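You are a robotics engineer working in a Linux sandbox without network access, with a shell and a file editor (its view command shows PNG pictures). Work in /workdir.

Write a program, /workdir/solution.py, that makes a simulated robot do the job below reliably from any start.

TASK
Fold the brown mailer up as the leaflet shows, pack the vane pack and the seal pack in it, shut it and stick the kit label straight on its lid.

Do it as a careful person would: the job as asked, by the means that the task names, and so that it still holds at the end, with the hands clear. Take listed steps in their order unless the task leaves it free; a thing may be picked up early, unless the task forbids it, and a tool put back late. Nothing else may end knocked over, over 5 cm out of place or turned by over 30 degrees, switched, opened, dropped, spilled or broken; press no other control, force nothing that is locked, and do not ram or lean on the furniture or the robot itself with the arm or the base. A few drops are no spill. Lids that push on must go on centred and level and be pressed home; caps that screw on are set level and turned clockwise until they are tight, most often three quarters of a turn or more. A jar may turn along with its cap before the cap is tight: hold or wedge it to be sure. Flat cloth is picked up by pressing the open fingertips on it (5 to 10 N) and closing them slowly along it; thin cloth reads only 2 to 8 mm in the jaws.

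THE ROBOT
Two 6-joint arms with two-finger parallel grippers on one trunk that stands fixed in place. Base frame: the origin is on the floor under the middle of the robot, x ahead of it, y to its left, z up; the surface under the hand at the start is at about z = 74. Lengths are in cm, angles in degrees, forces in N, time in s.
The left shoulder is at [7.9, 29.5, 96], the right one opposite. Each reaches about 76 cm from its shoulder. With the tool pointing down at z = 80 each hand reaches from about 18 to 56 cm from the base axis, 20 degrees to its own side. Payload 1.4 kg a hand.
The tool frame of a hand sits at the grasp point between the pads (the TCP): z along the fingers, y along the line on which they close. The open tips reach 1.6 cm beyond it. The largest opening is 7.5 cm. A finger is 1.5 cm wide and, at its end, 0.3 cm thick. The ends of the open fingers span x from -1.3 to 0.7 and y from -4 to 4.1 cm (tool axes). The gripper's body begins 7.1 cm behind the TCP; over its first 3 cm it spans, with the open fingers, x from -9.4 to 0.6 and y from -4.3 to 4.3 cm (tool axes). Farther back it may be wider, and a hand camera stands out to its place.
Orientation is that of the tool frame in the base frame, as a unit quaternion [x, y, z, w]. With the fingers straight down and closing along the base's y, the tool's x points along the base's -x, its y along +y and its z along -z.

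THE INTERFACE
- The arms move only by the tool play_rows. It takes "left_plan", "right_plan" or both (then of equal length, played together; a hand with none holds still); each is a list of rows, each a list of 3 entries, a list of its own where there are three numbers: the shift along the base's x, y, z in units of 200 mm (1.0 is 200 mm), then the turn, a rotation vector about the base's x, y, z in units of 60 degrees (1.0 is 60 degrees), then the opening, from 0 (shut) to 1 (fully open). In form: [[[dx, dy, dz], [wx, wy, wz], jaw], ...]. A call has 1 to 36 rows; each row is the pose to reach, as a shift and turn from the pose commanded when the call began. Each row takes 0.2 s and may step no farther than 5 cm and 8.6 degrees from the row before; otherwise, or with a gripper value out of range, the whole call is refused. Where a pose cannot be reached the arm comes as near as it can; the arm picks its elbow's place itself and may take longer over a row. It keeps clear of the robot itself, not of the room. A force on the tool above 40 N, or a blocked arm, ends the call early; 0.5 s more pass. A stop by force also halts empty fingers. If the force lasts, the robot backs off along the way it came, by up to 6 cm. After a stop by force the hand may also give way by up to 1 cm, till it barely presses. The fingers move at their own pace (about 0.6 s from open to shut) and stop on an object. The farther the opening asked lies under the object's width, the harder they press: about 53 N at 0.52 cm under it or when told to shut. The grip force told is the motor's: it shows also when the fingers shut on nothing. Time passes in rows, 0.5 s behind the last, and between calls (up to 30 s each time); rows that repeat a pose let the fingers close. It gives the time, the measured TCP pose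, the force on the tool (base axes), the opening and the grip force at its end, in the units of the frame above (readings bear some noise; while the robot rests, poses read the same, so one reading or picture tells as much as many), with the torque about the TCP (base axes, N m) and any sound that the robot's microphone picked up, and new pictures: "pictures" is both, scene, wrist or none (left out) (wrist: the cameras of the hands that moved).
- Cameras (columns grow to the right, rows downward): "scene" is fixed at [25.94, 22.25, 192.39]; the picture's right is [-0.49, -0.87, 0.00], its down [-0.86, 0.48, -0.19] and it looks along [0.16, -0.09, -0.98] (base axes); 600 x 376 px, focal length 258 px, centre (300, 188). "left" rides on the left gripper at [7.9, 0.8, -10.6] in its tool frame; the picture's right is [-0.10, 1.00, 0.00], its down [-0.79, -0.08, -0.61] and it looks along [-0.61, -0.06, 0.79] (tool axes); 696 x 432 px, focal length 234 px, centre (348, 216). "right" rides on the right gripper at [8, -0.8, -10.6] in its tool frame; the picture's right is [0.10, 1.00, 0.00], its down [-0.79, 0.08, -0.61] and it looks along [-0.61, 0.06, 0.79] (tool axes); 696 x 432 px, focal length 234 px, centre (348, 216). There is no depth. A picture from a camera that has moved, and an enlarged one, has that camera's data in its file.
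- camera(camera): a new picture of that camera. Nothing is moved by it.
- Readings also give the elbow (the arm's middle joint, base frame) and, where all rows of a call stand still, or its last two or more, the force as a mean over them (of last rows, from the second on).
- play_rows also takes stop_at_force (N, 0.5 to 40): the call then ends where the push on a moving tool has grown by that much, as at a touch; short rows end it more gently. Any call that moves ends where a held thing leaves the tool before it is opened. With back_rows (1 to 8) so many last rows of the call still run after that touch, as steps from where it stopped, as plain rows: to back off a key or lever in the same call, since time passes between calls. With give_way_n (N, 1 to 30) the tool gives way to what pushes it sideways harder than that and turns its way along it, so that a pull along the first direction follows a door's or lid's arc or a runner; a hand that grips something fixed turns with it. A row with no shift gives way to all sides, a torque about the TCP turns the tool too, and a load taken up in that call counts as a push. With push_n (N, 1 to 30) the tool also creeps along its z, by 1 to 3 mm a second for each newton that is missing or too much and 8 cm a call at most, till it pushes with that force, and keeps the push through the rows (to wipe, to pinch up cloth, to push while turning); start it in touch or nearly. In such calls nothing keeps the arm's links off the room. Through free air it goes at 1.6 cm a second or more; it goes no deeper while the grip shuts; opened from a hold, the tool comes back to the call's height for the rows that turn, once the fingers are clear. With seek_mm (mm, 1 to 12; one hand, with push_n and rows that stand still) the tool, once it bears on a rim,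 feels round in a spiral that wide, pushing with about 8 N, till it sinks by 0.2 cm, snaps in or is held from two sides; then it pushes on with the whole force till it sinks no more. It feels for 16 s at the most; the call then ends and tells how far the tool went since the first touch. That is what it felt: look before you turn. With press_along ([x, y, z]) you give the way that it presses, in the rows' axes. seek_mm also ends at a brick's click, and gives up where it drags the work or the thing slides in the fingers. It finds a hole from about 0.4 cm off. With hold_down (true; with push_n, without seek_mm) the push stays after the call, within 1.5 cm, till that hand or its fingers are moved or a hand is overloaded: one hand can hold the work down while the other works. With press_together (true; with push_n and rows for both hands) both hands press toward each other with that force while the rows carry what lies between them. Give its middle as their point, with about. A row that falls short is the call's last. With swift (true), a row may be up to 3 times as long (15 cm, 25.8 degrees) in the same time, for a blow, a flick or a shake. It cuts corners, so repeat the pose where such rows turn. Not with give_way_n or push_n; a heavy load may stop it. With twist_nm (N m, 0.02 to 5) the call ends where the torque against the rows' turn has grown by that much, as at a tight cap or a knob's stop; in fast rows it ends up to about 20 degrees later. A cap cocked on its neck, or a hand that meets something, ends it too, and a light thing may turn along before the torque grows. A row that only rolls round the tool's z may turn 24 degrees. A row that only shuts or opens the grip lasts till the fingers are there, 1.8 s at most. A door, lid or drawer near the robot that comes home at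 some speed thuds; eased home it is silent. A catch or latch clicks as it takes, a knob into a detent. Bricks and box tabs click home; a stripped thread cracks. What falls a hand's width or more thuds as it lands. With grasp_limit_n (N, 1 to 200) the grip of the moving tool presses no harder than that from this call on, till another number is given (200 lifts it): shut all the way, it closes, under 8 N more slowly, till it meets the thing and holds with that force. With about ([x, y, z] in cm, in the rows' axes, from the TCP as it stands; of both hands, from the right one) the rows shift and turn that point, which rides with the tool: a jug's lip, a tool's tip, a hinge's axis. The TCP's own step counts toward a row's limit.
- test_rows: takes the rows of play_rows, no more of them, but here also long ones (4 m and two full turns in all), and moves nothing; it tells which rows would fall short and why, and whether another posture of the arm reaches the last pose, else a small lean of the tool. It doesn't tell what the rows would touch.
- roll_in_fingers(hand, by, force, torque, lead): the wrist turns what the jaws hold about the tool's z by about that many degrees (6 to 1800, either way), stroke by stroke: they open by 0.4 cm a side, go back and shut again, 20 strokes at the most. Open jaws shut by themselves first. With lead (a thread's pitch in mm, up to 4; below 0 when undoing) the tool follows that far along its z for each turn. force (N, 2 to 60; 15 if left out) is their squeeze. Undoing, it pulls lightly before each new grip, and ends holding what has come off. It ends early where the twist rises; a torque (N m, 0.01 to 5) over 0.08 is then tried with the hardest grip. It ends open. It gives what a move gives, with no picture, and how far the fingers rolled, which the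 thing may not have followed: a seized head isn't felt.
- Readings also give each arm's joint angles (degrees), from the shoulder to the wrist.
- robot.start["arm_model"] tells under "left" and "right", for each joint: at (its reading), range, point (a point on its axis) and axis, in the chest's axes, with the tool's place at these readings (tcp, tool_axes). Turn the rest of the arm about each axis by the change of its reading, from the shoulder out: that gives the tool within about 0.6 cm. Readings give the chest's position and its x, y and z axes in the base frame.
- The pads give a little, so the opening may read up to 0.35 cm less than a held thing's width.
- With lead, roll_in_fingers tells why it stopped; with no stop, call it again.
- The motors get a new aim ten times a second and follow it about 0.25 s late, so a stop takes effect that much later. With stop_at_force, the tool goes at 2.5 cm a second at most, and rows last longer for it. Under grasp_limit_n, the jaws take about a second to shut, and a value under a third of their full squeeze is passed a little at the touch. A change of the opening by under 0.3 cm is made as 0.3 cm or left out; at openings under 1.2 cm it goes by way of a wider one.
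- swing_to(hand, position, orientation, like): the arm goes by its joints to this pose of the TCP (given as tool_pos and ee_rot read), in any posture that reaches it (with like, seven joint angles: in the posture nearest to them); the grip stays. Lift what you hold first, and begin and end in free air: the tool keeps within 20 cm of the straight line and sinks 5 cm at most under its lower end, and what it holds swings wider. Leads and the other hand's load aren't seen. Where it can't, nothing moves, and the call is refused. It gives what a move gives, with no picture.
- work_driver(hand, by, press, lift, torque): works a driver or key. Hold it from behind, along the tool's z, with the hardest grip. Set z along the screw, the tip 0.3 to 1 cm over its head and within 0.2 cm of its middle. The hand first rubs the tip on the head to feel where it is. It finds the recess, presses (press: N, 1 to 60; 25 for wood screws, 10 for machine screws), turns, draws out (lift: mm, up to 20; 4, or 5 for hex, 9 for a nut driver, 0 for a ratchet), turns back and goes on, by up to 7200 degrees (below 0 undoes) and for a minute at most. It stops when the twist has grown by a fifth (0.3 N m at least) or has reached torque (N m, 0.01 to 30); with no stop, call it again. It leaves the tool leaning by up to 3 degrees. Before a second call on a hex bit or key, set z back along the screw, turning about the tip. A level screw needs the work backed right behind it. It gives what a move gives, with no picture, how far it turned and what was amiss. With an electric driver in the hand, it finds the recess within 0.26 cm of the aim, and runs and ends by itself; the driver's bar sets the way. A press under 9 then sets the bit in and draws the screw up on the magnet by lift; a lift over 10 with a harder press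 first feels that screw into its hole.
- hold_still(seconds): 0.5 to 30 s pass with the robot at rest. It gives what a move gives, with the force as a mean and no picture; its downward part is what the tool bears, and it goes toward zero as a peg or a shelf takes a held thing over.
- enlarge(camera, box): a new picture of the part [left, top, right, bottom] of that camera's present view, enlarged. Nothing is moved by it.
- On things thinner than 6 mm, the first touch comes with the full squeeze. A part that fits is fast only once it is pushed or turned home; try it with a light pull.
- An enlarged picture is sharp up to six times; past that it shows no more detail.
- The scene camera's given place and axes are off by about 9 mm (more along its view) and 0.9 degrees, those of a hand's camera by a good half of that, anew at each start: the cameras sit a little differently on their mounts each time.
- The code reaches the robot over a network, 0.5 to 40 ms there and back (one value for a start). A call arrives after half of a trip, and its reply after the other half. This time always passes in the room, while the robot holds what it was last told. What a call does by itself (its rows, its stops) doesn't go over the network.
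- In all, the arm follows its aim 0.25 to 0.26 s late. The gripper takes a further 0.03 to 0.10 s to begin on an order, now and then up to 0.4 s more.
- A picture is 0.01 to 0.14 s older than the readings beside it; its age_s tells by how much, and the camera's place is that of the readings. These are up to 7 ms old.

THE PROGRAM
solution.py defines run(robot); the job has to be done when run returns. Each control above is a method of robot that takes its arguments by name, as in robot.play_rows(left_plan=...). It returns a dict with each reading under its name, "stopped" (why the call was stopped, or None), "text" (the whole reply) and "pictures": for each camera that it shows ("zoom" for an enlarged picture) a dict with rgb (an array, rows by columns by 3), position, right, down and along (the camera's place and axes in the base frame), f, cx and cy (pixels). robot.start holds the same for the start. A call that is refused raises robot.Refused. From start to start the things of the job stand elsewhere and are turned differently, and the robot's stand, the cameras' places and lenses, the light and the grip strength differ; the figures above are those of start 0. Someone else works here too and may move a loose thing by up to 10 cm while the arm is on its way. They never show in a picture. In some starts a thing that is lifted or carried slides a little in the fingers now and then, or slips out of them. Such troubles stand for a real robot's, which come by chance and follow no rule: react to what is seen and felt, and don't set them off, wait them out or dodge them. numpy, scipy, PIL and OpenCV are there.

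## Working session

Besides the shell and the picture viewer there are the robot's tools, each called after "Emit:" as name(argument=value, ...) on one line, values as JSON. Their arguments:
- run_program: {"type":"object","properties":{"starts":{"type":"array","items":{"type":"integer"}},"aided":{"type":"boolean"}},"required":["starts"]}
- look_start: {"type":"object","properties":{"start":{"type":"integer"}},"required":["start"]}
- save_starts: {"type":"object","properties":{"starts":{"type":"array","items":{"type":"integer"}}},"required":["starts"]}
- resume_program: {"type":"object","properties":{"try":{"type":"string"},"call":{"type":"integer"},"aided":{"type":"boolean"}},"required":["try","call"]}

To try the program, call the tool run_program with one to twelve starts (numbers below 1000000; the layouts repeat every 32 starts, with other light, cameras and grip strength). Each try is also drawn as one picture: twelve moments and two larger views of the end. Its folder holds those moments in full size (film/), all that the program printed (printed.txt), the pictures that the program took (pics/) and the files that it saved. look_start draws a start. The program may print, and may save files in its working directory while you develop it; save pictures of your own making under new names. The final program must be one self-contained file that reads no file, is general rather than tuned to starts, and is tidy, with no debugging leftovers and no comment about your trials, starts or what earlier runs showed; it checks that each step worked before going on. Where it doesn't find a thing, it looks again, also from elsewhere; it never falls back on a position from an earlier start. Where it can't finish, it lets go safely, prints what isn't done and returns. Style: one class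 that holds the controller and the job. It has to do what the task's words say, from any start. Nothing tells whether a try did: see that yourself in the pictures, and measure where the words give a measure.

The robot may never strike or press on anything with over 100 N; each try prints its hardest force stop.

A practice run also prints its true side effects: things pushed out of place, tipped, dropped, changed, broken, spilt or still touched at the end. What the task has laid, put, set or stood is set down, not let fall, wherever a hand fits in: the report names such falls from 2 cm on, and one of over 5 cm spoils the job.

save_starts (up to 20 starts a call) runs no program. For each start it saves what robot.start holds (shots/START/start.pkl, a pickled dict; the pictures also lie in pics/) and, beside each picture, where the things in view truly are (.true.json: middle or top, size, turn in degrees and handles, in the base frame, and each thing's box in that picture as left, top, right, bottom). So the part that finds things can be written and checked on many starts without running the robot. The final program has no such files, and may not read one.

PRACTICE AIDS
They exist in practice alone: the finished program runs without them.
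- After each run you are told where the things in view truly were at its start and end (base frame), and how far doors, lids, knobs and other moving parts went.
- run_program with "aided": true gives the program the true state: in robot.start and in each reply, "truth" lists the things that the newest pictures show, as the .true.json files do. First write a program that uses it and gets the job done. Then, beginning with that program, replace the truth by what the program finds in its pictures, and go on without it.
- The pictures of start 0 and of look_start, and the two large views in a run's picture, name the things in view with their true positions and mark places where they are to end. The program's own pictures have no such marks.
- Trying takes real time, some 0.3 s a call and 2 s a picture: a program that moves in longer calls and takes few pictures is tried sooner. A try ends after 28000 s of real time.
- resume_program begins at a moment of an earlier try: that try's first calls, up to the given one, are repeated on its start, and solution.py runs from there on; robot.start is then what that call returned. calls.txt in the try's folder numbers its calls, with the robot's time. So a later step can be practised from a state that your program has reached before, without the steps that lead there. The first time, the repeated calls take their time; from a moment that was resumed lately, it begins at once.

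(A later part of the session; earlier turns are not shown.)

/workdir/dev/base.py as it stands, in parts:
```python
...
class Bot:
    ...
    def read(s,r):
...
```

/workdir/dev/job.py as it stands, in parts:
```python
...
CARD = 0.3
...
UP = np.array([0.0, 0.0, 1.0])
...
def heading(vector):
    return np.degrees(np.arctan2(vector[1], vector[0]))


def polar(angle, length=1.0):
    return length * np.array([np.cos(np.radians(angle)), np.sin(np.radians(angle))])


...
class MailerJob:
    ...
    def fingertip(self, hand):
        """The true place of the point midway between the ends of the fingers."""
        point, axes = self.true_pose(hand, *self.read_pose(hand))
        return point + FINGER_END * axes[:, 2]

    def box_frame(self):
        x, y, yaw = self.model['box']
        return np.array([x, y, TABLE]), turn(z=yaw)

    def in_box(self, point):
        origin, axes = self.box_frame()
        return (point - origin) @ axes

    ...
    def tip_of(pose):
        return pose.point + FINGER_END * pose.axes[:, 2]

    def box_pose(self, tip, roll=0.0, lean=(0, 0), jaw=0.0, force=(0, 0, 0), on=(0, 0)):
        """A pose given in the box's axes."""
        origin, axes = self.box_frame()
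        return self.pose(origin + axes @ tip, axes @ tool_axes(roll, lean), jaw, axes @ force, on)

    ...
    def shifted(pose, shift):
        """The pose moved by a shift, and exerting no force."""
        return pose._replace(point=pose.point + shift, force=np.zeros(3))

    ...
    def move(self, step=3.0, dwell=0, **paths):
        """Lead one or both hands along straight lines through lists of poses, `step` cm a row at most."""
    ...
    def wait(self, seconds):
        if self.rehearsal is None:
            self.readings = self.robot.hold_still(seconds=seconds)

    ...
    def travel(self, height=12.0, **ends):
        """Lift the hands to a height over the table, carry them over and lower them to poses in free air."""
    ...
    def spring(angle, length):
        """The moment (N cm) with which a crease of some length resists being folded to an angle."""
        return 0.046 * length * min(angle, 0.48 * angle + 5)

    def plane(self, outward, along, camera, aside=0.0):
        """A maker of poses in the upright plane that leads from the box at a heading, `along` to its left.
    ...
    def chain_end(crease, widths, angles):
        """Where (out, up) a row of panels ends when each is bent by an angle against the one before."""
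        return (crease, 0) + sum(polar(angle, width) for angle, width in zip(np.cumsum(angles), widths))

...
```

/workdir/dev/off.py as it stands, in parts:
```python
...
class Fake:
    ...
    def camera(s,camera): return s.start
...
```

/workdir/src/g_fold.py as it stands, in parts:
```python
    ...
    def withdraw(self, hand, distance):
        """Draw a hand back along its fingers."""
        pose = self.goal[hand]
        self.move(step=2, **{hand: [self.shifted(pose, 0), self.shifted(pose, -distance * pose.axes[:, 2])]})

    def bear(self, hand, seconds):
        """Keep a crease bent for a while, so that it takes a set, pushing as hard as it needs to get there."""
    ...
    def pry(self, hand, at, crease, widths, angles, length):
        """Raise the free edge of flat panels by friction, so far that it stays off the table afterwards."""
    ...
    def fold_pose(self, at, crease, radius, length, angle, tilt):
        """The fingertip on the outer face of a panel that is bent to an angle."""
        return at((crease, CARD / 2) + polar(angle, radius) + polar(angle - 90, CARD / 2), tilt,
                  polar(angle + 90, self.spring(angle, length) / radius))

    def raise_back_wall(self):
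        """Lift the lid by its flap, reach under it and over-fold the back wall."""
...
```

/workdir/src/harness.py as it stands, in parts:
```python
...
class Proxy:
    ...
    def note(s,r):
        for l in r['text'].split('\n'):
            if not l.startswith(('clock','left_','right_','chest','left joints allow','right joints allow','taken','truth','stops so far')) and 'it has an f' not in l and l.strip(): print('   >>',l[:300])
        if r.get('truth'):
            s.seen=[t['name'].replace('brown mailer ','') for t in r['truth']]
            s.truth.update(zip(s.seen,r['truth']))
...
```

```bash
cd /workdir; cat src/g_fold.py src/harness.py mk.py dev/x6.py dev/x7.py
```

```text
    # ------------------------------------------------------------------ folding

    @staticmethod
    def spring(angle, length):
        """The moment (N cm) with which a crease of some length resists being folded to an angle."""
        return 0.046 * length * min(angle, 0.48 * angle + 5)

    def plane(self, outward, along, camera, aside=0.0):
        """A maker of poses in the upright plane that leads from the box at a heading, `along` to its left.

        The flat of the fingers faces the box, the camera is to the plane's left (1) or right (-1), and
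        the hand leans toward the camera by `aside`. The maker takes the place (out, up) of the point of
        the fingers that touches, how far the hand tilts outward, the force (out, up), and how far that
        point lies from the fingers' end.
        """
        origin, axes = self.box_frame()
        out = axes @ (*polar(outward), 0)
        left = np.cross(UP, out)
        upright = turn(*-camera * aside * out) @ axes @ tool_axes(outward - 90 * camera)

        def at(place, tilt, force=(0, 0), up=0.0, jaw=0.0):
            tilted = turn(*tilt * left)
            touch = origin + along * left + place[0] * out + place[1] * UP
            tip = touch + tilted @ ((0.3 + 0.21 * up) * out - up * UP)
            return self.pose(tip, tilted @ upright, jaw, force[0] * out + force[1] * UP)
        return at

    def hold_pose(self, hand, x, lean=30):
        """The pose in which a hand comes in over its own side wall and presses on the bottom."""
        side = SIDE[hand]
        return self.box_pose((-side * x, 0, CARD), 0 if side > 0 else 180, (-side * lean, -5), force=-18 * UP)

    def hold(self, **poses):
        """Press the mailer to the table."""
        self.move(step=0.7, **{hand: [pose._replace(force=np.zeros(3)), pose] for hand, pose in poses.items()})

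    def withdraw(self, hand, distance):
        """Draw a hand back along its fingers."""
        pose = self.goal[hand]
        self.move(step=2, **{hand: [self.shifted(pose, 0), self.shifted(pose, -distance * pose.axes[:, 2])]})

    def bear(self, hand, seconds):
        """Keep a crease bent for a while, so that it takes a set, pushing as hard as it needs to get there."""
        for _ in range(4 * (self.rehearsal is None)):
            pose = self.goal[hand]
            force = np.linalg.norm(pose.force)
            lack = (self.tip_of(pose) - self.fingertip(hand)) @ pose.force / force
            self.move(step=0.5, **{hand: pose._replace(force=pose.force / force * np.clip(force + 2 * lack, 1, 24))})
            self.wait(seconds / 4)

    @staticmethod
    def chain_end(crease, widths, angles):
        """Where (out, up) a row of panels ends when each is bent by an angle against the one before."""
        return (crease, 0) + sum(polar(angle, width) for angle, width in zip(np.cumsum(angles), widths))

    def pry(self, hand, at, crease, widths, angles, length):
        """Raise the free edge of flat panels by friction, so far that it stays off the table afterwards."""
        def bent(share, press, off=0.0):
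            end = self.chain_end(crease, widths, share * np.array(angles))
            chord = heading(end - (crease, 0))
            lift = self.spring(share * angles[0], length) / sum(widths)
            return at(end + (off, 0), -3 - 0.5 * share * sum(angles), polar(chord + 90, lift) - polar(chord, press))

        edge = crease + sum(widths)
        self.move(step=0.5, **{hand: [at((edge + 0.9, 0), -3, (0, -3)), at((edge, 0), -3, (-4, -4)),
                                      at((edge, 0), -3, (-13, -4))]})
        self.move(step=0.7, **{hand: [bent(share, 10 - 5 * share) for share in np.linspace(0.1, 1, 10)]})
        self.wait(4)
        self.note('pried', hand, cam=hand)
        self.move(step=1, **{hand: [bent(0.7, 3), bent(0.45, 1), bent(0.35, 0, 1.5), at((edge + 1.5, 3), 0)]})

    def fold_pose(self, at, crease, radius, length, angle, tilt):
        """The fingertip on the outer face of a panel that is bent to an angle."""
        return at((crease, CARD / 2) + polar(angle, radius) + polar(angle - 90, CARD / 2), tilt,
                  polar(angle + 90, self.spring(angle, length) / radius))

    def raise_back_wall(self):
        """Lift the lid by its flap, reach under it and over-fold the back wall."""
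        at = self.plane(90, 0, 1, 10)
        hold = self.box_pose((0, 0, CARD), 0, (0, -40), force=-18 * UP)
        self.travel(8, left=at((31.3, 2), -3), right=self.shifted(hold, 2 * UP))
        self.hold(right=hold)
        self.pry('left', at, 6.15, (6.5, 11.95, 5.8), (17, 16, 6), 19)
        self.note('pry', 'left')
        self.stop_here()
        self.move(step=1, left=[at((32, 1.5), 45), at((32, 0.4), 45), at((29.5, 0.5), 45)])
        self.move(step=1.5, left=[at((28, 4), 55), at((24.5, 9), 68)])
        self.note('lifted', 'left')
        self.move(step=1.5, left=[at((18, 9), 68), at((12, 5.5), 68), self.fold_pose(at, 6.15, 5.2, 19, 55, 65)])
        self.note('under', 'left')

        def bent(angle):
            return self.fold_pose(at, 6.15, 5.2, 19, angle, np.clip(135 - angle, 10, 65))

        self.move(step=0.8, left=[bent(angle) for angle in range(65, 116, 10)])
        self.note('115', 'left')
        self.withdraw('right', 14)
        self.travel(0, right=self.shifted(self.goal['right'], self.box_frame()[1] @ (0, -10, 8)))
        self.note('alone', 'left')
        self.move(step=0.8, left=[bent(angle) for angle in range(125, 156, 10)])
        self.note('155', 'left')
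        self.bear('left', 12)
        self.note('borne', 'left')
        self.move(step=1, left=[bent(angle)._replace(force=bent(angle).force * (angle - 85) / 100) for angle in range(145, 84, -10)]
                  + [at((11, 6), 45), at((16, 12), 30)])
        self.note('done', 'left')

# ---- development harness
import sys,pickle,base64,traceback,time
from PIL import Image
np.set_printoptions(precision=2,suppress=True,linewidth=200)
class Proxy:
    def __init__(s,r):
        s._r=r; s.start=r.start; s.Refused=r.Refused; s.n=0; s.truth={}; s.log=[]; s.note(r.start)
    def note(s,r):
        for l in r['text'].split('\n'):
            if not l.startswith(('clock','left_','right_','chest','left joints allow','right joints allow','taken','truth','stops so far')) and 'it has an f' not in l and l.strip(): print('   >>',l[:300])
        if r.get('truth'):
            s.seen=[t['name'].replace('brown mailer ','') for t in r['truth']]
            s.truth.update(zip(s.seen,r['truth']))
    def __getattr__(s,k):
        f=getattr(s._r,k)
        def g(**a):
            r=f(**a); s.n+=1; s.note(r); return r
        return g
TN={'front':'front wall','back':'back wall','lid':'lid','flap':'tuck flap'}
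for _s in HANDS:
    TN.update({_s+' front ear':_s+' front ear',_s+' back ear':_s+' back ear',_s+' wing':_s+' lid wing',_s+' outer':_s+' outer wall',_s+' top':_s+' wall top',_s+' inner':_s+' inner wall'})
def short(n): return n if ' ' not in n else ''.join(w[0] for w in n.split())
def angles(j,names=None):
    r=j.robot
    if not r.truth: return ''
    t=r.truth['brown mailer']
    return ' '.join(f"{short(n)}={r.truth[TN[n]]['now']:.0f}"+('' if TN[n] in r.seen else '?') for n in (names or TN) if TN[n] in r.truth and (names or abs(r.truth[TN[n]]['now'])>1))+f" box {t['centre'][:2]} {t['yaw']} tilt {t['tilt']}"
def show(j,tag='',hands=(),cam='scene',names=None):
    if cam: j.robot.camera(camera=cam)
    print(f"{j.readings['clock']:.0f} #{j.robot.n} {tag}",angles(j,names),*[f"{h[0]} {j.in_box(j.fingertip(h))} want {j.in_box(j.goal[h].point+1.6*j.goal[h].axes[:,2])} F {np.array(j.readings[h+'_contact_force'])@j.box_frame()[1]} w {j.opening(h)}" for h in hands])
def overlay(j,pic,name):
    o=pic['rgb'].copy()
    for c in j.faces()[1::2]:
        rim=np.concatenate([np.linspace(a,b,8) for a,b in zip(c,np.roll(c,-1,0))]); u,d=j.project(pic,rim)
        if (d>1).sum()>1: cv2.polylines(o,[np.round((u[d>1]-.5)*8).astype(np.int32)],True,(255,0,0),1,cv2.LINE_AA,3)
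    Image.fromarray(o).save(name)
def checkpoint(j,name):
    j.readings=j.robot.hold_still(seconds=0.5)
    st={k:v for k,v in j.__dict__.items() if k not in('robot','readings','edges','room') and not callable(v)}
    st['goal']={h:tuple(p) for h,p in st['goal'].items()}
    pickle.dump((st,j.robot.n,j.robot.truth),open(f'ck_{name}.pkl','wb')); print(f'CHECKPOINT {name} call {j.robot.n} clock {j.readings["clock"]}')
def run(robot):
    sys.stdout=open('out.txt','w',buffering=1); t0=time.time()
    p=Proxy(robot); j=MailerJob(p); j.note=lambda t,*h,**k: j.rehearsal is None and show(j,t,h,**k)
    if STATE:
        st,p.n,tr=pickle.loads(base64.b64decode(STATE)); p.truth=tr|p.truth; p.seen=[]; j.__dict__.update(st); j.goal={h:Pose(*v) for h,v in j.goal.items()}; j.things and j.map_room()
    try: experiment(j)
    except Exception: e=sys.exc_info(); print('EXC',repr(e[1])[:200],[(f.name,f.lineno) for f in traceback.extract_tb(e[2])][1:])
    print('real',round(time.time()-t0),'cpu',round(time.process_time()))
import sys,glob,base64,pickle
s=''.join(open(f).read() for f in sorted(glob.glob('src/[a-y]_*.py')))
open('dev/job.py','w').write(s)
if len(sys.argv)==1: s+=open('src/z_run.py').read()
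else:
    st=''
    if len(sys.argv)>2:
        f=glob.glob(f'runs/{int(sys.argv[2]):03d}_*/ck_{sys.argv[3]}.pkl')[0]; b=open(f,'rb').read(); st=base64.b64encode(b).decode(); print('resume',f.split('/')[1],'call',pickle.loads(b)[1])
    s+=open('src/harness.py').read()+f'STATE={st!r}\n'+open('dev/'+sys.argv[1]+'.py').read()
compile(s,'s','exec'); open('solution.py','w').write(s)
def experiment(j):
    def stop():
        if j.rehearsal is None and j.robot.truth['back wall']['now']+j.robot.truth['lid']['now']<2: raise RuntimeError('no')
    j.stop_here=stop
    j.raise_back_wall(); checkpoint(j,'back')
def experiment(j):
    T=j.robot.truth
    hold=j.box_pose((0,0,CARD),0,(0,-40),force=-18*UP)
    j.travel(8,left=j.plane(90,0,1,10)((31.3,2),-3),right=j.shifted(hold,2*UP)); j.hold(right=hold)
    def h():
        j.robot.camera(camera='left'); a=np.radians(np.cumsum([T[n]['now'] for n in('back wall','lid','tuck flap')])); return round(np.sin(a)@[6.5,11.95,5.8],2)
    for aside,tilt,dn,F,st in ((10,-3,1,8,.7),(10,-3,4,8,.7),(10,-3,4,8,.25),(0,-3,4,8,.7),(10,-12,4,8,.7),(10,3,4,8,.7),(10,-3,4,4,.7),(10,-3,4,12,.7),(20,-3,4,8,.7),(10,-20,4,8,.7),(10,8,4,12,.7),(10,-3,1,8,.7)):
        at=j.plane(90,0,1,aside); e=30.4
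        j.move(step=1.5,left=at((e+1.2,1.5),tilt))
        j.move(step=.5,left=[at((e+.9,0),tilt,(0,-3)),at((e,0),tilt,(-3,-max(dn,2))),at((e,0),tilt,(-F-dn+1,-dn))])
        t=j.in_box(j.fingertip('left')); s=f'{aside,tilt,dn,F,st} tip {t[1:]} h0 {h()}'
        for z in (1.2,3.5):
            j.move(step=st,left=at((e-z*z/40,z),tilt-z*1.5,(-F,0))); s+=f' | {j.in_box(j.fingertip("left"))[1:]} {h()}'
        print(s)
        j.move(step=1.5,left=at((e+1.5,2),tilt))
```

```bash
cd /workdir; cat src/d_things.py src/f_packs.py; ls runs; for r in 036 037 038; do echo == $r; cat runs/${r}_*/out.txt; done; cat o.sh mont.py
```

```text
    # ------------------------------------------------------------------ the other things

    def find_rectangle(self, picture, around, span, size, shade):
        """The (x, y, yaw) of the rectangle whose four edges show best in a `shade` of the picture, and how well.

        `size` is its length, width and height over the table; `span` is the side of the square searched.
        """
        middle, yaws = np.array(around[:2], float), np.arange(0, 180, 5)
        for scale, side in ((2.5, span + size[0]), (10, 1.3 * size[0] + 2)):
            corner = middle - side / 2
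            view = shade(self.top_view(picture, corner, (side, side), scale, size[2]))
            view = cv2.morphologyEx(view, cv2.MORPH_CLOSE, np.ones((2 * int(0.25 * scale) + 3,) * 2, np.uint8))
            view = cv2.GaussianBlur(view, (0, 0), max(0.8, 0.12 * scale))
            slopes = np.stack(np.gradient(view), -1) * scale
            slopes /= np.hypot(np.linalg.norm(slopes, axis=2, keepdims=True), 0.25)
            half = int(0.7 * size[0] * scale)
            results = []
            for yaw in yaws:
                edges = []
                for quarter in range(4):
                    normal, along = polar(yaw + 90 * quarter), polar(yaw + 90 * quarter + 90)
                    ends = [half + scale * (normal * size[quarter % 2] / 2 + along * end * size[1 - quarter % 2])
                            for end in (-0.42, 0.42)]
                    line = np.zeros((2 * half + 1,) * 2, np.uint8)
                    cv2.line(line, *(np.round(end[::-1] * 16).astype(int) for end in ends), 255, 1, cv2.LINE_AA, 4)
                    inward = -slopes @ normal - 0.5 * np.abs(slopes @ along)
                    edges.append(cv2.filter2D(inward, -1, line / line.sum()))
                scores = (np.min(edges, 0) + np.mean(edges, 0)) / 2
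                best = np.unravel_index(scores.argmax(), scores.shape)
                results.append((scores.max(), *(corner + np.array(best) / scale), yaw))
            score, x, y, yaw = max(results)
            middle, yaws = np.array([x, y]), yaw + np.arange(-5, 5.1, 0.5)
        return np.array([x, y, yaw]), score

    @staticmethod
    def whiteness(view):
        return np.log(view[..., 0] + 20)

    @staticmethod
    def blueness(view):
        return np.clip((view[..., 2] - view[..., 0]) / 150, 0.1, None)

    def spot(self, name, picture, around, span):
        """Note where a pack or the label lies, if it shows in the picture; return whether it does."""
        shade = self.blueness if name == 'vane pack' else self.whiteness
        place, score = self.find_rectangle(picture, around, span, PACKS.get(name, LABEL), shade)
        if score < 0.5:
            return False
        if name == 'label':
            view = self.top_view(picture, place[:2] - 11, (22, 22), 1, LABEL[2]).mean(2)
            dark = np.argwhere(view < 0.4 * np.percentile(view, 90)) - 11
            if len(dark) < 30:
                return False
            place[2] = wrap(place[2] + 180 * (dark.mean(0) @ polar(place[2]) < 0))
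        self.things[name] = place
        self.map_room()
        return True

    def find(self, name):
        """Find a pack or the label: from above, and if need be with a hand's camera from several places."""
        hand = 'right' if name == 'label' else 'left'
        side = SIDE[hand]
        middle = np.array([44, 31 * side, TABLE])
        if self.spot(name, self.picture('scene', middle, 66), middle, 56):
            return
        for x, y, roll in ((27, 22, 20), (29, 46, -20), (40, 28, 0), (30, 34, 60)):
            self.travel(20, **{hand: self.pose((x, y * side, TABLE + 24), tool_axes(roll * side), 1.0)})
            if any(self.spot(name, picture, middle, 56)
                   for picture in (self.picture(hand), self.picture('scene', middle, 66))):
                return
        raise RuntimeError(f'the {name} is not to be seen')

    def find_backdrop(self):
        """Mark what stands along the back of the table: all that lies behind the first edge seen there."""
        picture = self.picture('scene')
        masked = dict(picture, colour=self.silhouette(picture).astype(np.float32))
        view, known = (self.top_view(source, ROOM_CORNER, ROOM_SIZE, 1) for source in (picture, masked))
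        edges = np.linalg.norm(np.gradient(view, axis=0), axis=2) > 0.07 * np.median(view)
        cells = np.moveaxis(np.indices(ROOM_SIZE[:2]), 0, -1) + ROOM_CORNER[:2]
        edges &= (distance_transform_edt(known < 0.5) > 2.5) & (cells[..., 0] > 56)
        for name, place in self.things.items():
            middle = place[:2] + polar(place[2], 3.3 * (name == 'label'))
            edges &= np.linalg.norm(cells - middle, axis=2) > (7 if name in PACKS else 13)
        edges = cv2.morphologyEx(edges.astype(np.uint8), cv2.MORPH_OPEN, np.ones((1, 3), np.uint8))
        self.backdrop = (np.cumsum(edges, 0) > 0) & (np.abs(cells[..., 1]) < 45)
        self.map_room()

    def map_room(self):
        """Work out, for each cubic centimetre over the table, how far it is from all but the mailer."""
        cells = np.moveaxis(np.indices(ROOM_SIZE), 0, -1) + (*ROOM_CORNER[:2], 0)
        x, z = cells[..., 0], cells[..., 2]
        taken = self.backdrop[..., None] | (x <= 7) | ((x <= 18) & (z >= 6) & (z <= 17))
        for name, place in self.things.items():
            local = (cells - (*place[:2], 0)) @ turn(z=place[2])
            blocks = [(0, PACKS[name])] if name in PACKS else [(0, LABEL), (3.3, FEEDER)]
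            for ahead, size in blocks:
                taken |= (np.abs(local - (ahead, 0, 0)) <= np.array(size) * (0.5, 0.5, 1) + 0.3).all(-1)
        self.room = distance_transform_edt(~taken) - distance_transform_edt(taken)

    def room_at(self, points):
        return map_coordinates(self.room, np.moveaxis(points - ROOM_CORNER, -1, 0), order=1, mode='nearest')

    def survey(self):
        """Find all things on the table."""
        self.park()
        self.calibrate()
        self.park()
        for name in (*PACKS, 'label'):
            self.find(name)
        self.find_backdrop()

    # ------------------------------------------------------------------ the packs

    def pack_pose(self, place, lean, height=0.0):
        """The left hand's pose, open across the width of a pack that lies at (x, y, yaw)."""
        return self.pose((*place[:2], TABLE + height + 0.5), turn(z=place[2]) @ tool_axes(0, lean), 1.0)

    def pull_nearer(self, name):
        """Draw a pack toward the left arm with a fingertip on its top."""
        tip = np.array([*self.things[name][:2], TABLE + PACKS[name][2]])
        home = heading(self.mount['left'] - tip)
        axes, pull = tool_axes(home + 180, polar(home, 38)), np.r_[polar(home, 8), 0]
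        self.travel(left=self.pose(tip + 2 * UP, axes))
        self.move(step=0.7, left=[self.pose(tip + shift, axes, force=-6 * UP) for shift in (0, pull)]
                  + [self.pose(tip + pull + 3 * UP, axes)])
        self.things[name][:2] += pull[:2]

    def pick_pack(self, name, leans):
        """Grip a pack with one of the leans, the easiest; return that lean."""
        for _ in range(5):
            place = self.things.pop(name)
            self.map_room()
            grips = [(place + (0, 0, flip), lean) for lean in leans for flip in (0, 180)]
            eases = [min(self.margin('left', self.pack_pose(*grip, height)) for height in (0, 7)) for grip in grips]
            place, lean = grips[np.argmax(np.minimum(eases, 12))]
            self.things[name] = place
            if max(eases) < 2:
                self.pull_nearer(name)
                self.park('left')
                self.find(name)
                continue
            self.travel(left=self.pack_pose(place, lean, 7))
            self.trim('left')
            if not self.spot(name, self.picture('left'), place, 24):
                self.park('left')
                self.find(name)
                continue
            miss = self.things[name] - place
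            miss[2] = wrap(miss[2], 180)
            if np.linalg.norm(miss * (1, 1, 0.2)) > 3:
                continue
            grip = self.pack_pose(place + miss, lean)
            self.move(step=1.5, left=[self.shifted(grip, 3 * UP), grip])
            self.move(dwell=4, left=grip._replace(jaw=0.0))
            if abs(self.opening('left') - PACKS[name][1]) < 0.6:
                return lean
            self.move(dwell=2, left=grip)
            self.move(left=self.shifted(grip, 7 * UP))
        raise RuntimeError(f'the {name} cannot be gripped')

    def set_pack_down(self, name, pose, height):
        """Carry the gripped pack at a height over the table, set it down at a pose and let go."""
        pose = pose._replace(jaw=0.0)
        self.travel(height, left=self.shifted(pose, 1.5 * UP))
        self.move(step=0.6, left=self.shifted(pose, -0.1 * UP))
        loose = pose._replace(jaw=(PACKS[name][1] + 1.2) / JAW_SPAN)
        self.move(dwell=3, left=loose)
        self.move(step=2, left=self.shifted(loose, 7 * UP))

    def clear_packs(self):
        """Put the packs aside, so that the blank has room to be turned."""
        for name in sorted(PACKS, key=lambda name: -self.things[name][1]):
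            if self.things[name][1] > 50:
                continue
            lean = self.pick_pack(name, [(along, across) for across in (0, -8, 8) for along in (0, -15, 15, -30, 30)])
            del self.things[name]
            self.map_room()
            places = [np.array([x, 54.0, 0]) for x in range(28, 46, 2)]
            place = max(places, key=lambda place: min(self.room_at(np.array([[*place[:2], TABLE]]))[0], 7.5))
            self.things[name] = place
            self.set_pack_down(name, self.pack_pose(place, lean), 5)
            self.map_room()
002_start4
003_start5
004_start4
005_start5
006_start5
007_start5
008_start5
009_start5
010_start5
011_start5
012_start5
013_start9
014_start9
015_start9
016_start9
017_start9
018_start5
019_start5
020_start5
021_start5
022_start5
023_start5
024_start5
025_start9
026_start9
027_start5
027_start9
028_start5
029_start12
029_start5
030_start5
031_start5
032_start5
033_start5
034_start5
035_start5
036_start5
037_start5
038_start5
== 036
187 #121 pried  box [36.6, -0.1] -1.0 tilt 0 l [ 0.41 25.47 11.71] want [-0.   27.17 12.17] F [-0.89 -0.71 -0.5 ] w 0.0
190 #123 pry  box [36.6, -0.1] -1.0 tilt 0 l [-0.05 32.26  3.1 ] want [ 0.  32.2  3. ] F [-1.69 -1.02  0.9 ] w 0.0
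EXC RuntimeError('no') [('experiment', 1093), ('raise_back_wall', 1016), ('stop', 1091)]
real 17 cpu 1
== 037
(10, -3, 1, 8, 0.7) tip [30.33  0.11] h0 0.01 | [30.34  1.2 ] 1.07 | [30.06  3.58] 3.49
(10, -3, 4, 8, 0.7) tip [30.25  0.04] h0 0.1 | [30.34  1.29] 1.27 | [30.08  3.6 ] 3.56
(10, -3, 4, 8, 0.25) tip [30.18  0.  ] h0 0.11 | [30.3   1.21] 1.2 | [30.07  3.52] 3.5
(0, -3, 4, 8, 0.7) tip [30.18 -0.08] h0 0.09 | [30.3   1.15] 1.21 | [30.01  3.71] 3.76
(10, -12, 4, 8, 0.7) tip [30.25  0.07] h0 0.08 | [30.38  1.32] 1.24 | [30.13  3.57] 3.5
(10, 3, 4, 8, 0.7) tip [30.11  0.02] h0 0.09 | [30.23  1.15] 1.16 | [29.97  3.54] 3.54
(10, -3, 4, 4, 0.7) tip [30.52  0.  ] h0 0.1 | [29.8   1.25] 0.24 | [28.98  3.49] 0.24
(10, -3, 4, 12, 0.7) tip [30.06  0.04] h0 0.24 | [30.14  1.31] 1.4 | [29.85  3.76] 3.88
(20, -3, 4, 8, 0.7) tip [30.54  0.11] h0 0.2 | [30.3   1.09] 1.0 | [30.07  3.42] 3.39
(10, -20, 4, 8, 0.7) tip [30.31  0.14] h0 0.12 | [30.42  1.5 ] 1.38 | [30.16  3.69] 3.57
(10, 8, 4, 12, 0.7) tip [29.93  0.04] h0 0.1 | [30.03  1.15] 1.1 | [29.73  3.64] 3.63
(10, -3, 1, 8, 0.7) tip [30.22  0.11] h0 0.24 | [30.25  1.28] 1.36 | [29.98  3.63] 3.76
real 117 cpu 2
== 038
187 #121 pried  box [36.6, -0.1] -1.0 tilt 0 l [ 0.13 25.68 11.73] want [-0.   27.17 12.17] F [ 0.11 -1.    0.7 ] w 0.0
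190 #123 pry  box [36.6, -0.1] -1.0 tilt 0 l [-0.15 32.27  3.15] want [ 0.  32.2  3. ] F [ 0.41 -1.4   1.3 ] w 0.0
EXC RuntimeError('no') [('experiment', 1093), ('raise_back_wall', 1016), ('stop', 1091)]
real 17 cpu 1
#!/bin/bash
for R in $(ls -d /workdir/runs/* | tail -${1:-1}); do echo "== $(basename $R)"; cat $R/out.txt | cut -c1-${2:-220}; done
import sys,glob
from PIL import Image,ImageDraw
def mont(fs,cols=3,scale=1.0,out='m.png'):
    ims=[Image.open(f).convert('RGB') for f in fs]
    ims=[im.resize((int(im.width*scale),int(im.height*scale)),Image.LANCZOS) for im in ims]
    w=max(i.width for i in ims);h=max(i.height for i in ims)
    W=Image.new('RGB',(w*cols,h*((len(ims)+cols-1)//cols)))
    for i,im in enumerate(ims):
        ImageDraw.Draw(im).text((3,3),fs[i].split('/')[-1],fill=(255,0,0))
        W.paste(im,(w*(i%cols),h*(i//cols)))
    W.save(out)
if __name__=='__main__':
    mont(sys.argv[3:],int(sys.argv[1]),float(sys.argv[2]))
```

View /workdir/start0/pics/000_scene.png

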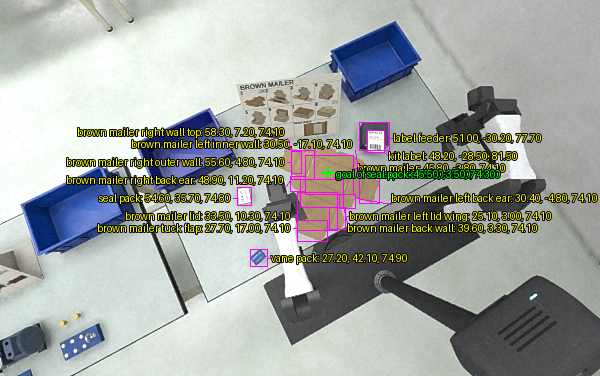

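```bash
cd /workdir; cat > dev/x8.py <<'E'
def experiment(j):
    T=j.robot.truth
    hold=j.box_pose((0,0,CARD),0,(0,-40),force=-18*UP)
    at=j.plane(90,0,1,10)
    j.travel(8,left=at((31.3,2),-3),right=j.shifted(hold,2*UP)); j.hold(right=hold)
    def h():
        j.robot.camera(camera='left'); g=[T[n]['now'] for n in('back wall','lid','tuck flap')]; a=np.radians(np.cumsum(g)); return f"{g} end {6.15+np.cos(a)@[6.5,11.95,5.8]:.2f} {np.sin(a)@[6.5,11.95,5.8]:.2f} tip {j.in_box(j.fingertip('left'))[1:]} want {j.in_box(j.tip_of(j.goal['left']))[1:]}"
    crease,widths,angles,length=6.15,(6.5,11.95,5.8),(17,16,6),19
    def bent(share, press, off=0.0):
        end = j.chain_end(crease, widths, share * np.array(angles))
        chord = heading(end - (crease, 0))
        lift = j.spring(share * angles[0], length) / sum(widths)
        return at(end + (off, 0), -3 - 0.5 * share * sum(angles), polar(chord + 90, lift) - polar(chord, press))
    edge=30.4
    for pause in (0,1):
        j.move(step=0.5, left=[at((edge + 0.9, 0), -3, (0, -3)), at((edge, 0), -3, (-4, -4)), at((edge, 0), -3, (-13, -4))])
        if pause: j.wait(1)
        print('catch',pause,h() if pause else '')
        for s in np.linspace(.1,1,10):
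            j.move(step=.7,left=bent(s,10-5*s)); t=h(); print(round(s,1),t)
            if T['back wall']['now']+T['lid']['now']<0.5 and s>.15: break
        j.move(step=1,left=[at((edge+1.5,3),0)])
        print('after',h())
E
python mk.py x8 35 C
```

```text
resume 035_start5 call 115
```

Emit:
resume_program(try="035_start5", call=115, aided=true)

```text
start 5: the program ran to its end; ended at 208 s after 50 calls; force stops 0; side effects: sk box is still touched; picture: runs/039_start5/film.png
truly, at the start (base frame, cm): brown mailer middle [38.9, -1.4, 74.1], turned -93.0 degrees; vane pack middle [37.3, 35.7, 74.9], turned -81.0 degrees; brown mailer inside top [39.3, -1.4, 74.3], turned -93.0 degrees; seal pack middle [53.7, 22.4, 74.8], turned 74.0 degrees; kit label middle [55.7, -31.2, 81.5], turned -119.0 degrees; brown mailer right front ear middle [29.1, -13.2, 74.1], turned to -0.0 degrees (shut 90.0, open 0.0); brown mailer right outer wall middle [38.3, -14.4, 74.1], turned to 0.0 degrees (shut 90.0, open 0.0); brown mailer right wall top middle [38.2, -18.0, 74.1], turned to 0.0 degrees (shut 90.0, open 0.0); brown mailer front wall middle [29.6, -0.9, 74.1], turned to 0.0 degrees (shut 90.0, open 0.0); brown mailer right inner wall middle [38.0, -21.5, 74.1], turned to 0.0 degrees (shut 90.0, open 0.0); brown mailer right back ear middle [47.6, -14.0, 74.1], turned to 0.0 degrees (shut 90.0, open 0.0); brown mailer back wall middle [48.3, -1.8, 74.1], turned to -0.0 degrees (shut 90.0, open 0.0); brown mailer left front ear middle [30.2, 11.3, 74.1], turned to -0.0 degrees (shut 90.0, open 0.0); brown mailer left outer wall middle [39.5, 11.7, 74.1], turned to 0.0 degrees (shut 90.0, open 0.0); brown mailer right lid wing middle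 [57.1, -13.3, 74.1], turned to 0.0 degrees (shut 90.0, open 0.0); brown mailer lid middle [57.5, -2.2, 74.1], turned to -0.0 degrees (shut 90.0, open 0.0)
truly, at the end (base frame, cm): brown mailer middle [36.6, -0.1, 74.1], turned -1.0 degrees; vane pack middle [28.5, 54.1, 74.9], turned -180.0 degrees; brown mailer inside top [36.6, 0.3, 74.3], turned -1.0 degrees; seal pack middle [39.8, 54.2, 74.8], turned 0.0 degrees; kit label middle [55.7, -31.2, 81.5], turned -119.0 degrees; brown mailer tuck flap middle [37.0, 27.4, 74.3], turned to 0.2 degrees (shut 90.0, open 0.0); brown mailer front wall middle [36.5, -9.5, 74.2], turned to 0.0 degrees (shut 90.0, open 0.0); brown mailer back wall middle [36.7, 9.3, 74.1], turned to 0.0 degrees (shut 90.0, open 0.0); brown mailer left outer wall middle [23.5, 0.1, 74.1], turned to 0.0 degrees (shut 90.0, open 0.0); brown mailer right outer wall middle [49.7, -0.3, 74.1], turned to 0.0 degrees (shut 90.0, open 0.0); brown mailer lid middle [36.9, 18.5, 74.2], turned to 0.6 degrees (shut 90.0, open 0.0); brown mailer left front ear middle [24.2, -9.2, 74.2], turned to 0.1 degrees (shut 90.0, open 0.0); brown mailer right front ear middle [48.7, -9.6, 74.2], turned to 0.0 degrees (shut 90.0, open 0.0); brown mailer left back ear middle [24.5, 9.3, 74.2], turned to 0.1 degrees (shut 90.0, open 0.0); brown mailer right back ear middle [49.0, 9.0, 74.2], turned to 0.1 degrees (shut 90.0, open 0.0); brown mailer left wall top middle [19.9, 0.1, 74.2], turned to 0.3 degrees (shut 90.0, open 0.0)
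truly, parts that move: brown mailer right front ear turns from 90 (shut) to 0 (open) degrees: -0 at the start, -0 to -0 on the way, 0 at the end; brown mailer right outer wall turns from 90 (shut) to 0 (open) degrees: 0 at the start, 0 to 0 on the way, 0 at the end; brown mailer right wall top turns from 90 (shut) to 0 (open) degrees: 0 at the start, 0 to 0.4 on the way, 0.4 at the end; brown mailer front wall turns from 90 (shut) to 0 (open) degrees: 0 at the start, 0 to 0.1 on the way, 0 at the end; brown mailer right inner wall turns from 90 (shut) to 0 (open) degrees: 0 at the start, 0 to 0 on the way, -0 at the end; brown mailer right back ear turns from 90 (shut) to 0 (open) degrees: 0 at the start, 0 to 0.1 on the way, 0.1 at the end; brown mailer back wall turns from 90 (shut) to 0 (open) degrees: -0 at the start, -0 to 14.5 on the way, 0 at the end; brown mailer left front ear turns from 90 (shut) to 0 (open) degrees: -0 at the start, -0 to 0.1 on the way, 0.1 at the end
```

```bash
cd /workdir; ./o.sh
```

```text
== 039_start5
catch 0 
0.1 [1.2, 1.9, 0.7] end 30.37 1.17 tip [30.28  1.32] want [30.66  1.3 ]
0.2 [2.5, 3.8, 1.5] end 30.27 2.38 tip [30.22  2.47] want [30.55  2.58]
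0.3 [4.0, 5.4, 2.2] end 30.11 3.57 tip [30.06  3.7 ] want [30.37  3.85]
0.4 [5.6, 7.3, 2.9] end 29.85 4.88 tip [29.81  4.99] want [30.12  5.11]
0.5 [7.3, 9.1, 3.6] end 29.51 6.18 tip [29.51  6.21] want [29.8   6.36]
0.6 [9.0, 10.7, 4.1] end 29.13 7.39 tip [29.14  7.43] want [29.4   7.58]
0.7 [11.1, 12.1, 4.3] end 28.66 8.64 tip [28.69  8.74] want [28.94  8.77]
0.8 [12.7, 13.7, 4.9] end 28.15 9.76 tip [28.19  9.84] want [28.42  9.94]
0.9 [14.5, 15.4, 5.3] end 27.54 10.93 tip [27.62 10.99] want [27.83 11.08]
1.0 [0.0, -0.0, 0.1] end 30.40 0.01 tip [25.68 11.91] want [27.17 12.17]
after [0.0, -0.0, 0.1] end 30.40 0.01 tip [32.3   2.93] want [32.2  3. ]
catch 1 [0.0, -0.0, 0.0] end 30.40 0.00 tip [30.15  0.01] want [30.7   0.02]
0.1 [0.3, 3.2, 0.5] end 30.36 1.17 tip [30.23  1.32] want [30.66  1.3 ]
0.2 [1.8, 5.0, 1.3] end 30.25 2.44 tip [30.18  2.55] want [30.55  2.58]
0.3 [3.2, 6.8, 2.3] end 30.08 3.67 tip [29.98  3.74] want [30.37  3.85]
0.4 [5.1, 8.5, 2.8] end 29.80 5.03 tip [29.71  5.12] want [30.12  5.11]
0.5 [6.8, 10.2, 3.4] end 29.47 6.29 tip [29.44  6.32] want [29.8   6.36]
0.6 [8.6, 11.8, 3.7] end 29.07 7.51 tip [29.06  7.52] want [29.4   7.58]
0.7 [10.0, 13.3, 4.2] end 28.67 8.53 tip [28.67  8.6 ] want [28.94  8.77]
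0.8 [11.8, 14.6, 4.5] end 28.19 9.62 tip [28.2   9.73] want [28.42  9.94]
0.9 [1.1, 0.7, 0.2] end 30.39 0.70 tip [27.17 11.  ] want [27.83 11.08]
1.0 [0.0, 0.6, 0.2] end 30.40 0.21 tip [25.43 11.67] want [27.17 12.17]
after [0.0, 0.6, 0.2] end 30.40 0.21 tip [32.28  2.96] want [32.2  3. ]
real 61 cpu 1
```

```bash
cd /workdir; python - <<'E'
s=open('src/g_fold.py').read()
s=s.replace("[bent(share, 10 - 5 * share) for share in np.linspace(0.1, 1, 10)]","[bent(share, 9.5) for share in np.linspace(0.1, 1, 10)]")
s=s.replace("[bent(0.7, 3), bent(0.45, 1), bent(0.35, 0, 1.5)","[bent(0.7, 7), bent(0.45, 3), bent(0.35, 0, 1.5)")
s=s.replace("(17, 16, 6), 19)","(22, 24, 8), 19)")
open('src/g_fold.py','w').write(s)
E
python mk.py x6 35 C
```

```text
resume 035_start5 call 115
```

Emit:
resume_program(try="035_start5", call=115, aided=true)

```text
start 5: the program ran to its end; ended at 235 s after 32 calls; force stops 0; side effects: none; picture: runs/040_start5/film.png
truly, at the start (base frame, cm): brown mailer middle [38.9, -1.4, 74.1], turned -93.0 degrees; vane pack middle [37.3, 35.7, 74.9], turned -81.0 degrees; brown mailer inside top [39.3, -1.4, 74.3], turned -93.0 degrees; seal pack middle [53.7, 22.4, 74.8], turned 74.0 degrees; kit label middle [55.7, -31.2, 81.5], turned -119.0 degrees; brown mailer right front ear middle [29.1, -13.2, 74.1], turned to -0.0 degrees (shut 90.0, open 0.0); brown mailer right outer wall middle [38.3, -14.4, 74.1], turned to 0.0 degrees (shut 90.0, open 0.0); brown mailer right wall top middle [38.2, -18.0, 74.1], turned to 0.0 degrees (shut 90.0, open 0.0); brown mailer front wall middle [29.6, -0.9, 74.1], turned to 0.0 degrees (shut 90.0, open 0.0); brown mailer right inner wall middle [38.0, -21.5, 74.1], turned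 to 0.0 degrees (shut 90.0, open 0.0); brown mailer right back ear middle [47.6, -14.0, 74.1], turned to 0.0 degrees (shut 90.0, open 0.0); brown mailer back wall middle [48.3, -1.8, 74.1], turned to -0.0 degrees (shut 90.0, open 0.0); brown mailer left front ear middle [30.2, 11.3, 74.1], turned to -0.0 degrees (shut 90.0, open 0.0); brown mailer left outer wall middle [39.5, 11.7, 74.1], turned to 0.0 degrees (shut 90.0, open 0.0); brown mailer right lid wing middle [57.1, -13.3, 74.1], turned to 0.0 degrees (shut 90.0, open 0.0); brown mailer lid middle [57.5, -2.2, 74.1], turned to -0.0 degrees (shut 90.0, open 0.0)
truly, at the end (base frame, cm): brown mailer middle [36.2, 4.6, 74.1], turned -2.0 degrees; vane pack middle [28.5, 54.1, 74.9], turned -180.0 degrees; brown mailer inside top [36.2, 5.0, 74.3], turned -2.0 degrees; seal pack middle [39.8, 54.2, 74.8], turned 0.0 degrees; kit label middle [55.7, -31.2, 81.5], turned -119.0 degrees; brown mailer lid middle [36.3, 6.4, 84.8], turned to 46.4 degrees (shut 90.0, open 0.0); brown mailer back wall middle [36.4, 10.7, 77.4], turned to 90.1 degrees (shut 90.0, open 0.0); brown mailer left lid wing middle [25.2, 6.6, 84.8], turned to 0.1 degrees (shut 90.0, open 0.0); brown mailer right lid wing middle [47.4, 6.0, 84.8], turned to 0.1 degrees (shut 90.0, open 0.0); brown mailer left back ear middle [24.2, 11.1, 77.3], turned to -1.0 degrees (shut 90.0, open 0.0); brown mailer right back ear middle [48.6, 10.4, 77.3], turned to -1.0 degrees (shut 90.0, open 0.0); brown mailer tuck flap middle [36.1, 0.0, 90.9], turned to -1.3 degrees (shut 90.0, open 0.0); brown mailer left outer wall middle [23.1, 4.9, 74.2], turned to 0.0 degrees (shut 90.0, open 0.0); brown mailer right outer wall middle [49.3, 4.2, 74.2], turned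 to 0.0 degrees (shut 90.0, open 0.0); brown mailer left wall top middle [19.6, 5.0, 74.2], turned to 0.1 degrees (shut 90.0, open 0.0); brown mailer right wall top middle [52.9, 4.1, 74.2], turned to 0.2 degrees (shut 90.0, open 0.0)
truly, parts that move: brown mailer right front ear turns from 90 (shut) to 0 (open) degrees: -0 at the start, -0 to 0.1 on the way, 0.1 at the end; brown mailer right outer wall turns from 90 (shut) to 0 (open) degrees: 0 at the start, 0 to 0.2 on the way, 0 at the end; brown mailer right wall top turns from 90 (shut) to 0 (open) degrees: 0 at the start, 0 to 0.4 on the way, 0.2 at the end; brown mailer front wall turns from 90 (shut) to 0 (open) degrees: 0 at the start, 0 to 0.3 on the way, 0.3 at the end; brown mailer right inner wall turns from 90 (shut) to 0 (open) degrees: 0 at the start, 0 to 0 on the way, -0 at the end; brown mailer right back ear turns from 90 (shut) to 0 (open) degrees: 0 at the start, -11.2 to 0.1 on the way, -1 at the end; brown mailer back wall turns from 90 (shut) to 0 (open) degrees: -0 at the start, -0 to 141.4 on the way, 90.1 at the end; brown mailer left front ear turns from 90 (shut) to 0 (open) degrees: -0 at the start, -0 to 0.1 on the way, 0.1 at the end
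```

```bash
cd /workdir; ./o.sh
```

```text
== 040_start5
190 #121 pried back=4 lid=49 flap=6 box [36.6, -0.1] -1.0 tilt 0 l [ 0.16 22.88 15.08] want [-0.   24.15 15.87] F [-2.13  3.18  1.5 ] w 0.0
194 #123 pry lid=24 flap=1 box [36.6, -0.1] -1.0 tilt 0 l [-0.18 32.37  2.91] want [ 0.  32.2  3. ] F [-2.7   0.17  0.8 ] w 0.0
199 #126 lifted back=3 lid=31 flap=1 box [36.6, -0.1] -1.0 tilt 0 l [-0.05 24.73  8.81] want [-0.   24.61  8.72] F [ 2.96  4.13 -4.2 ] w 0.0
202 #128 under back=37 lid=88 box [36.7, -0.4] -1.0 tilt 0 l [0.59 9.89 5.62] want [-0.    9.38  4.05] F [ 1.2  10.11  3.3 ] w 0.0
   >> the right forearm leant on something, up to 13 N
205 #130 115 back=82 lid=70 flap=-8 box [36.7, -0.7] 0.0 tilt 0 l [0.95 4.64 7.3 ] want [-0.    4.37  4.82] F [-4.57 16.95 18.1 ] w 0.0
   >> the right forearm leant on something, up to 12 N
210 #133 alone back=108 lid=48 flap=-1 box [36.6, -1.8] -3.0 tilt 0 l [0.92 0.8  7.19] want [-0.    4.37  4.82] F [-0.53  2.49  4.6 ] w 0.0
212 #135 155 back=139 lid=56 flap=-2 lbe=-4 rbe=-4 box [36.5, -1.7] -3.0 tilt 0 l [ 0.79 -1.95  4.22] want [0.   1.8  2.43] F [ 3.03 -2.67 11.1 ] w 0.0
229 #144 borne back=141 lid=52 flap=-2 lbe=-11 rbe=-11 box [36.5, -1.7] -3.0 tilt 0 l [ 0.81 -2.06  4.02] want [0.   1.8  2.43] F [-0.6   0.29  8.7 ] w 0.0
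234 #146 done back=90 lid=46 flap=-1 box [36.2, 4.6] -2.0 tilt 0 l [-0.05 16.4  11.95] want [-0.   16.26 11.85] F [ 3.01 -0.97 -1.3 ] w 0.0
CHECKPOINT back call 147 clock 235.1
real 82 cpu 1
```

```bash
cd /workdir; python - <<'E'
s=open('src/g_fold.py').read()
i=s.index("    def raise_back_wall")
s=s[:i]+'''    def raise_back_wall(self):
        """Lift the lid by its flap, reach under it and over-fold the back wall."""
        at = self.plane(90, 0, 1, 10)
        on_lid, on_bottom = (self.box_pose((0, y, CARD), 0, (0, -40), force=-18 * UP) for y in (16, 0))
        self.travel(8, left=at((31.3, 2), -3), right=self.shifted(on_lid, 2 * UP))
        self.hold(right=on_lid)
        self.pry('left', at, 24.6, (5.8,), (45,), 16.4)
        self.note('pry', 'left')
        self.move(right=[self.shifted(on_lid, 2 * UP), self.shifted(on_bottom, 2 * UP)])
        self.hold(right=on_bottom)
        self.move(step=1, left=[at((32, 1.5), 45), at((32, 0.4), 45), at((29, 0.5), 45)])
        self.note('ramp', 'left')
        for place, tilt in (((27.5, 4), 55), ((24.5, 8), 68), ((19, 9), 68), ((15.5, 9), 68), ((14.5, 5), 68), ((12.5, 2), 68)):
            self.move(step=1.5, left=at(place, tilt))
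            self.note(str(place), 'left')

        def bent(angle):
            return self.fold_pose(at, 6.15, 4.8, 19, angle, np.clip(135 - angle, 10, 68))

        self.move(step=1, left=[at((10.5, 2), 68), bent(45)])
        self.note('under', 'left')
        self.move(step=0.8, left=[bent(angle) for angle in range(55, 86, 10)])
        self.note('85', 'left')
        self.move(step=0.8, left=[bent(angle) for angle in range(95, 126, 10)])
        self.note('125', 'left')
        self.withdraw('right', 14)
        self.travel(0, right=self.shifted(self.goal['right'], self.box_frame()[1] @ (0, -10, 8)))
        self.note('alone', 'left')
        self.move(step=0.8, left=[bent(angle) for angle in range(135, 156, 10)])
        self.note('155', 'left')
        self.bear('left', 12)
        self.note('borne', 'left')
        self.move(step=1, left=[bent(angle)._replace(force=bent(angle).force * (angle - 85) / 100) for angle in range(145, 84, -10)]
                  + [at((11, 6), 45), at((16, 12), 30)])
        self.note('done', 'left')
'''
open('src/g_fold.py','w').write(s)
E
python mk.py x6 35 C
```

```text
resume 035_start5 call 115
```

Emit:
resume_program(try="035_start5", call=115, aided=true)

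```text
start 5: the program ran to its end; ended at 205 s after 25 calls; force stops 1, the hardest at 40 N; side effects: sk box is still touched; sk box lid is still touched; picture: runs/041_start5/film.png
truly, at the start (base frame, cm): brown mailer middle [38.9, -1.4, 74.1], turned -93.0 degrees; vane pack middle [37.3, 35.7, 74.9], turned -81.0 degrees; brown mailer inside top [39.3, -1.4, 74.3], turned -93.0 degrees; seal pack middle [53.7, 22.4, 74.8], turned 74.0 degrees; kit label middle [55.7, -31.2, 81.5], turned -119.0 degrees; brown mailer right front ear middle [29.1, -13.2, 74.1], turned to -0.0 degrees (shut 90.0, open 0.0); brown mailer right outer wall middle [38.3, -14.4, 74.1], turned to 0.0 degrees (shut 90.0, open 0.0); brown mailer right wall top middle [38.2, -18.0, 74.1], turned to 0.0 degrees (shut 90.0, open 0.0); brown mailer front wall middle [29.6, -0.9, 74.1], turned to 0.0 degrees (shut 90.0, open 0.0); brown mailer right inner wall middle [38.0, -21.5, 74.1], turned to 0.0 degrees (shut 90.0, open 0.0); brown mailer right back ear middle [47.6, -14.0, 74.1], turned to 0.0 degrees (shut 90.0, open 0.0); brown mailer back wall middle [48.3, -1.8, 74.1], turned to -0.0 degrees (shut 90.0, open 0.0); brown mailer left front ear middle [30.2, 11.3, 74.1], turned to -0.0 degrees (shut 90.0, open 0.0); brown mailer left outer wall middle [39.5, 11.7, 74.1], turned to 0.0 degrees (shut 90.0, open 0.0); brown mailer right lid wing middle [57.1, -13.3, 74.1], turned to 0.0 degrees (shut 90.0, open 0.0); brown mailer lid middle [57.5, -2.2, 74.1], turned to -0.0 degrees (shut 90.0, open 0.0)
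truly, at the end (base frame, cm): brown mailer middle [36.8, -1.1, 74.6], turned -1.0 degrees; vane pack middle [28.5, 54.1, 74.9], turned -180.0 degrees; brown mailer inside top [36.8, -0.7, 74.7], turned -1.0 degrees; seal pack middle [39.8, 54.2, 74.8], turned 0.0 degrees; kit label middle [55.7, -31.2, 81.5], turned -119.0 degrees; brown mailer lid middle [37.1, 16.0, 79.6], turned to 33.3 degrees (shut 90.0, open 0.0); brown mailer back wall middle [37.0, 8.3, 75.3], turned to 4.6 degrees (shut 90.0, open 0.0); brown mailer front wall middle [36.6, -10.5, 74.2], turned to 1.4 degrees (shut 90.0, open 0.0); brown mailer right lid wing middle [48.3, 15.9, 79.6], turned to 0.1 degrees (shut 90.0, open 0.0); brown mailer left lid wing middle [26.0, 16.3, 79.6], turned to 0.2 degrees (shut 90.0, open 0.0); brown mailer left outer wall middle [23.7, -0.9, 74.6], turned to 0.3 degrees (shut 90.0, open 0.0); brown mailer right outer wall middle [49.9, -1.4, 74.6], turned to -0.0 degrees (shut 90.0, open 0.0); brown mailer right back ear middle [49.2, 7.9, 75.2], turned to 0.1 degrees (shut 90.0, open 0.0); brown mailer tuck flap middle [37.3, 22.0, 86.0], turned to 20.6 degrees (shut 90.0, open 0.0); brown mailer left back ear middle [24.8, 8.4, 75.2], turned to 0.1 degrees (shut 90.0, open 0.0); brown mailer left front ear middle [24.4, -10.1, 74.2], turned to 0.1 degrees (shut 90.0, open 0.0)
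truly, parts that move: brown mailer right front ear turns from 90 (shut) to 0 (open) degrees: -0 at the start, -0 to 0.1 on the way, 0.1 at the end; brown mailer right outer wall turns from 90 (shut) to 0 (open) degrees: 0 at the start, 0 to 0 on the way, -0 at the end; brown mailer right wall top turns from 90 (shut) to 0 (open) degrees: 0 at the start, 0 to 0.4 on the way, 0.4 at the end; brown mailer front wall turns from 90 (shut) to 0 (open) degrees: 0 at the start, 0 to 1.4 on the way, 1.4 at the end; brown mailer right inner wall turns from 90 (shut) to 0 (open) degrees: 0 at the start, 0 to 0 on the way, -0 at the end; brown mailer right back ear turns from 90 (shut) to 0 (open) degrees: 0 at the start, 0 to 0.1 on the way, 0.1 at the end; brown mailer back wall turns from 90 (shut) to 0 (open) degrees: -0 at the start, -0 to 11.7 on the way, 4.6 at the end; brown mailer left front ear turns from 90 (shut) to 0 (open) degrees: -0 at the start, -0 to 0.1 on the way, 0.1 at the end
```

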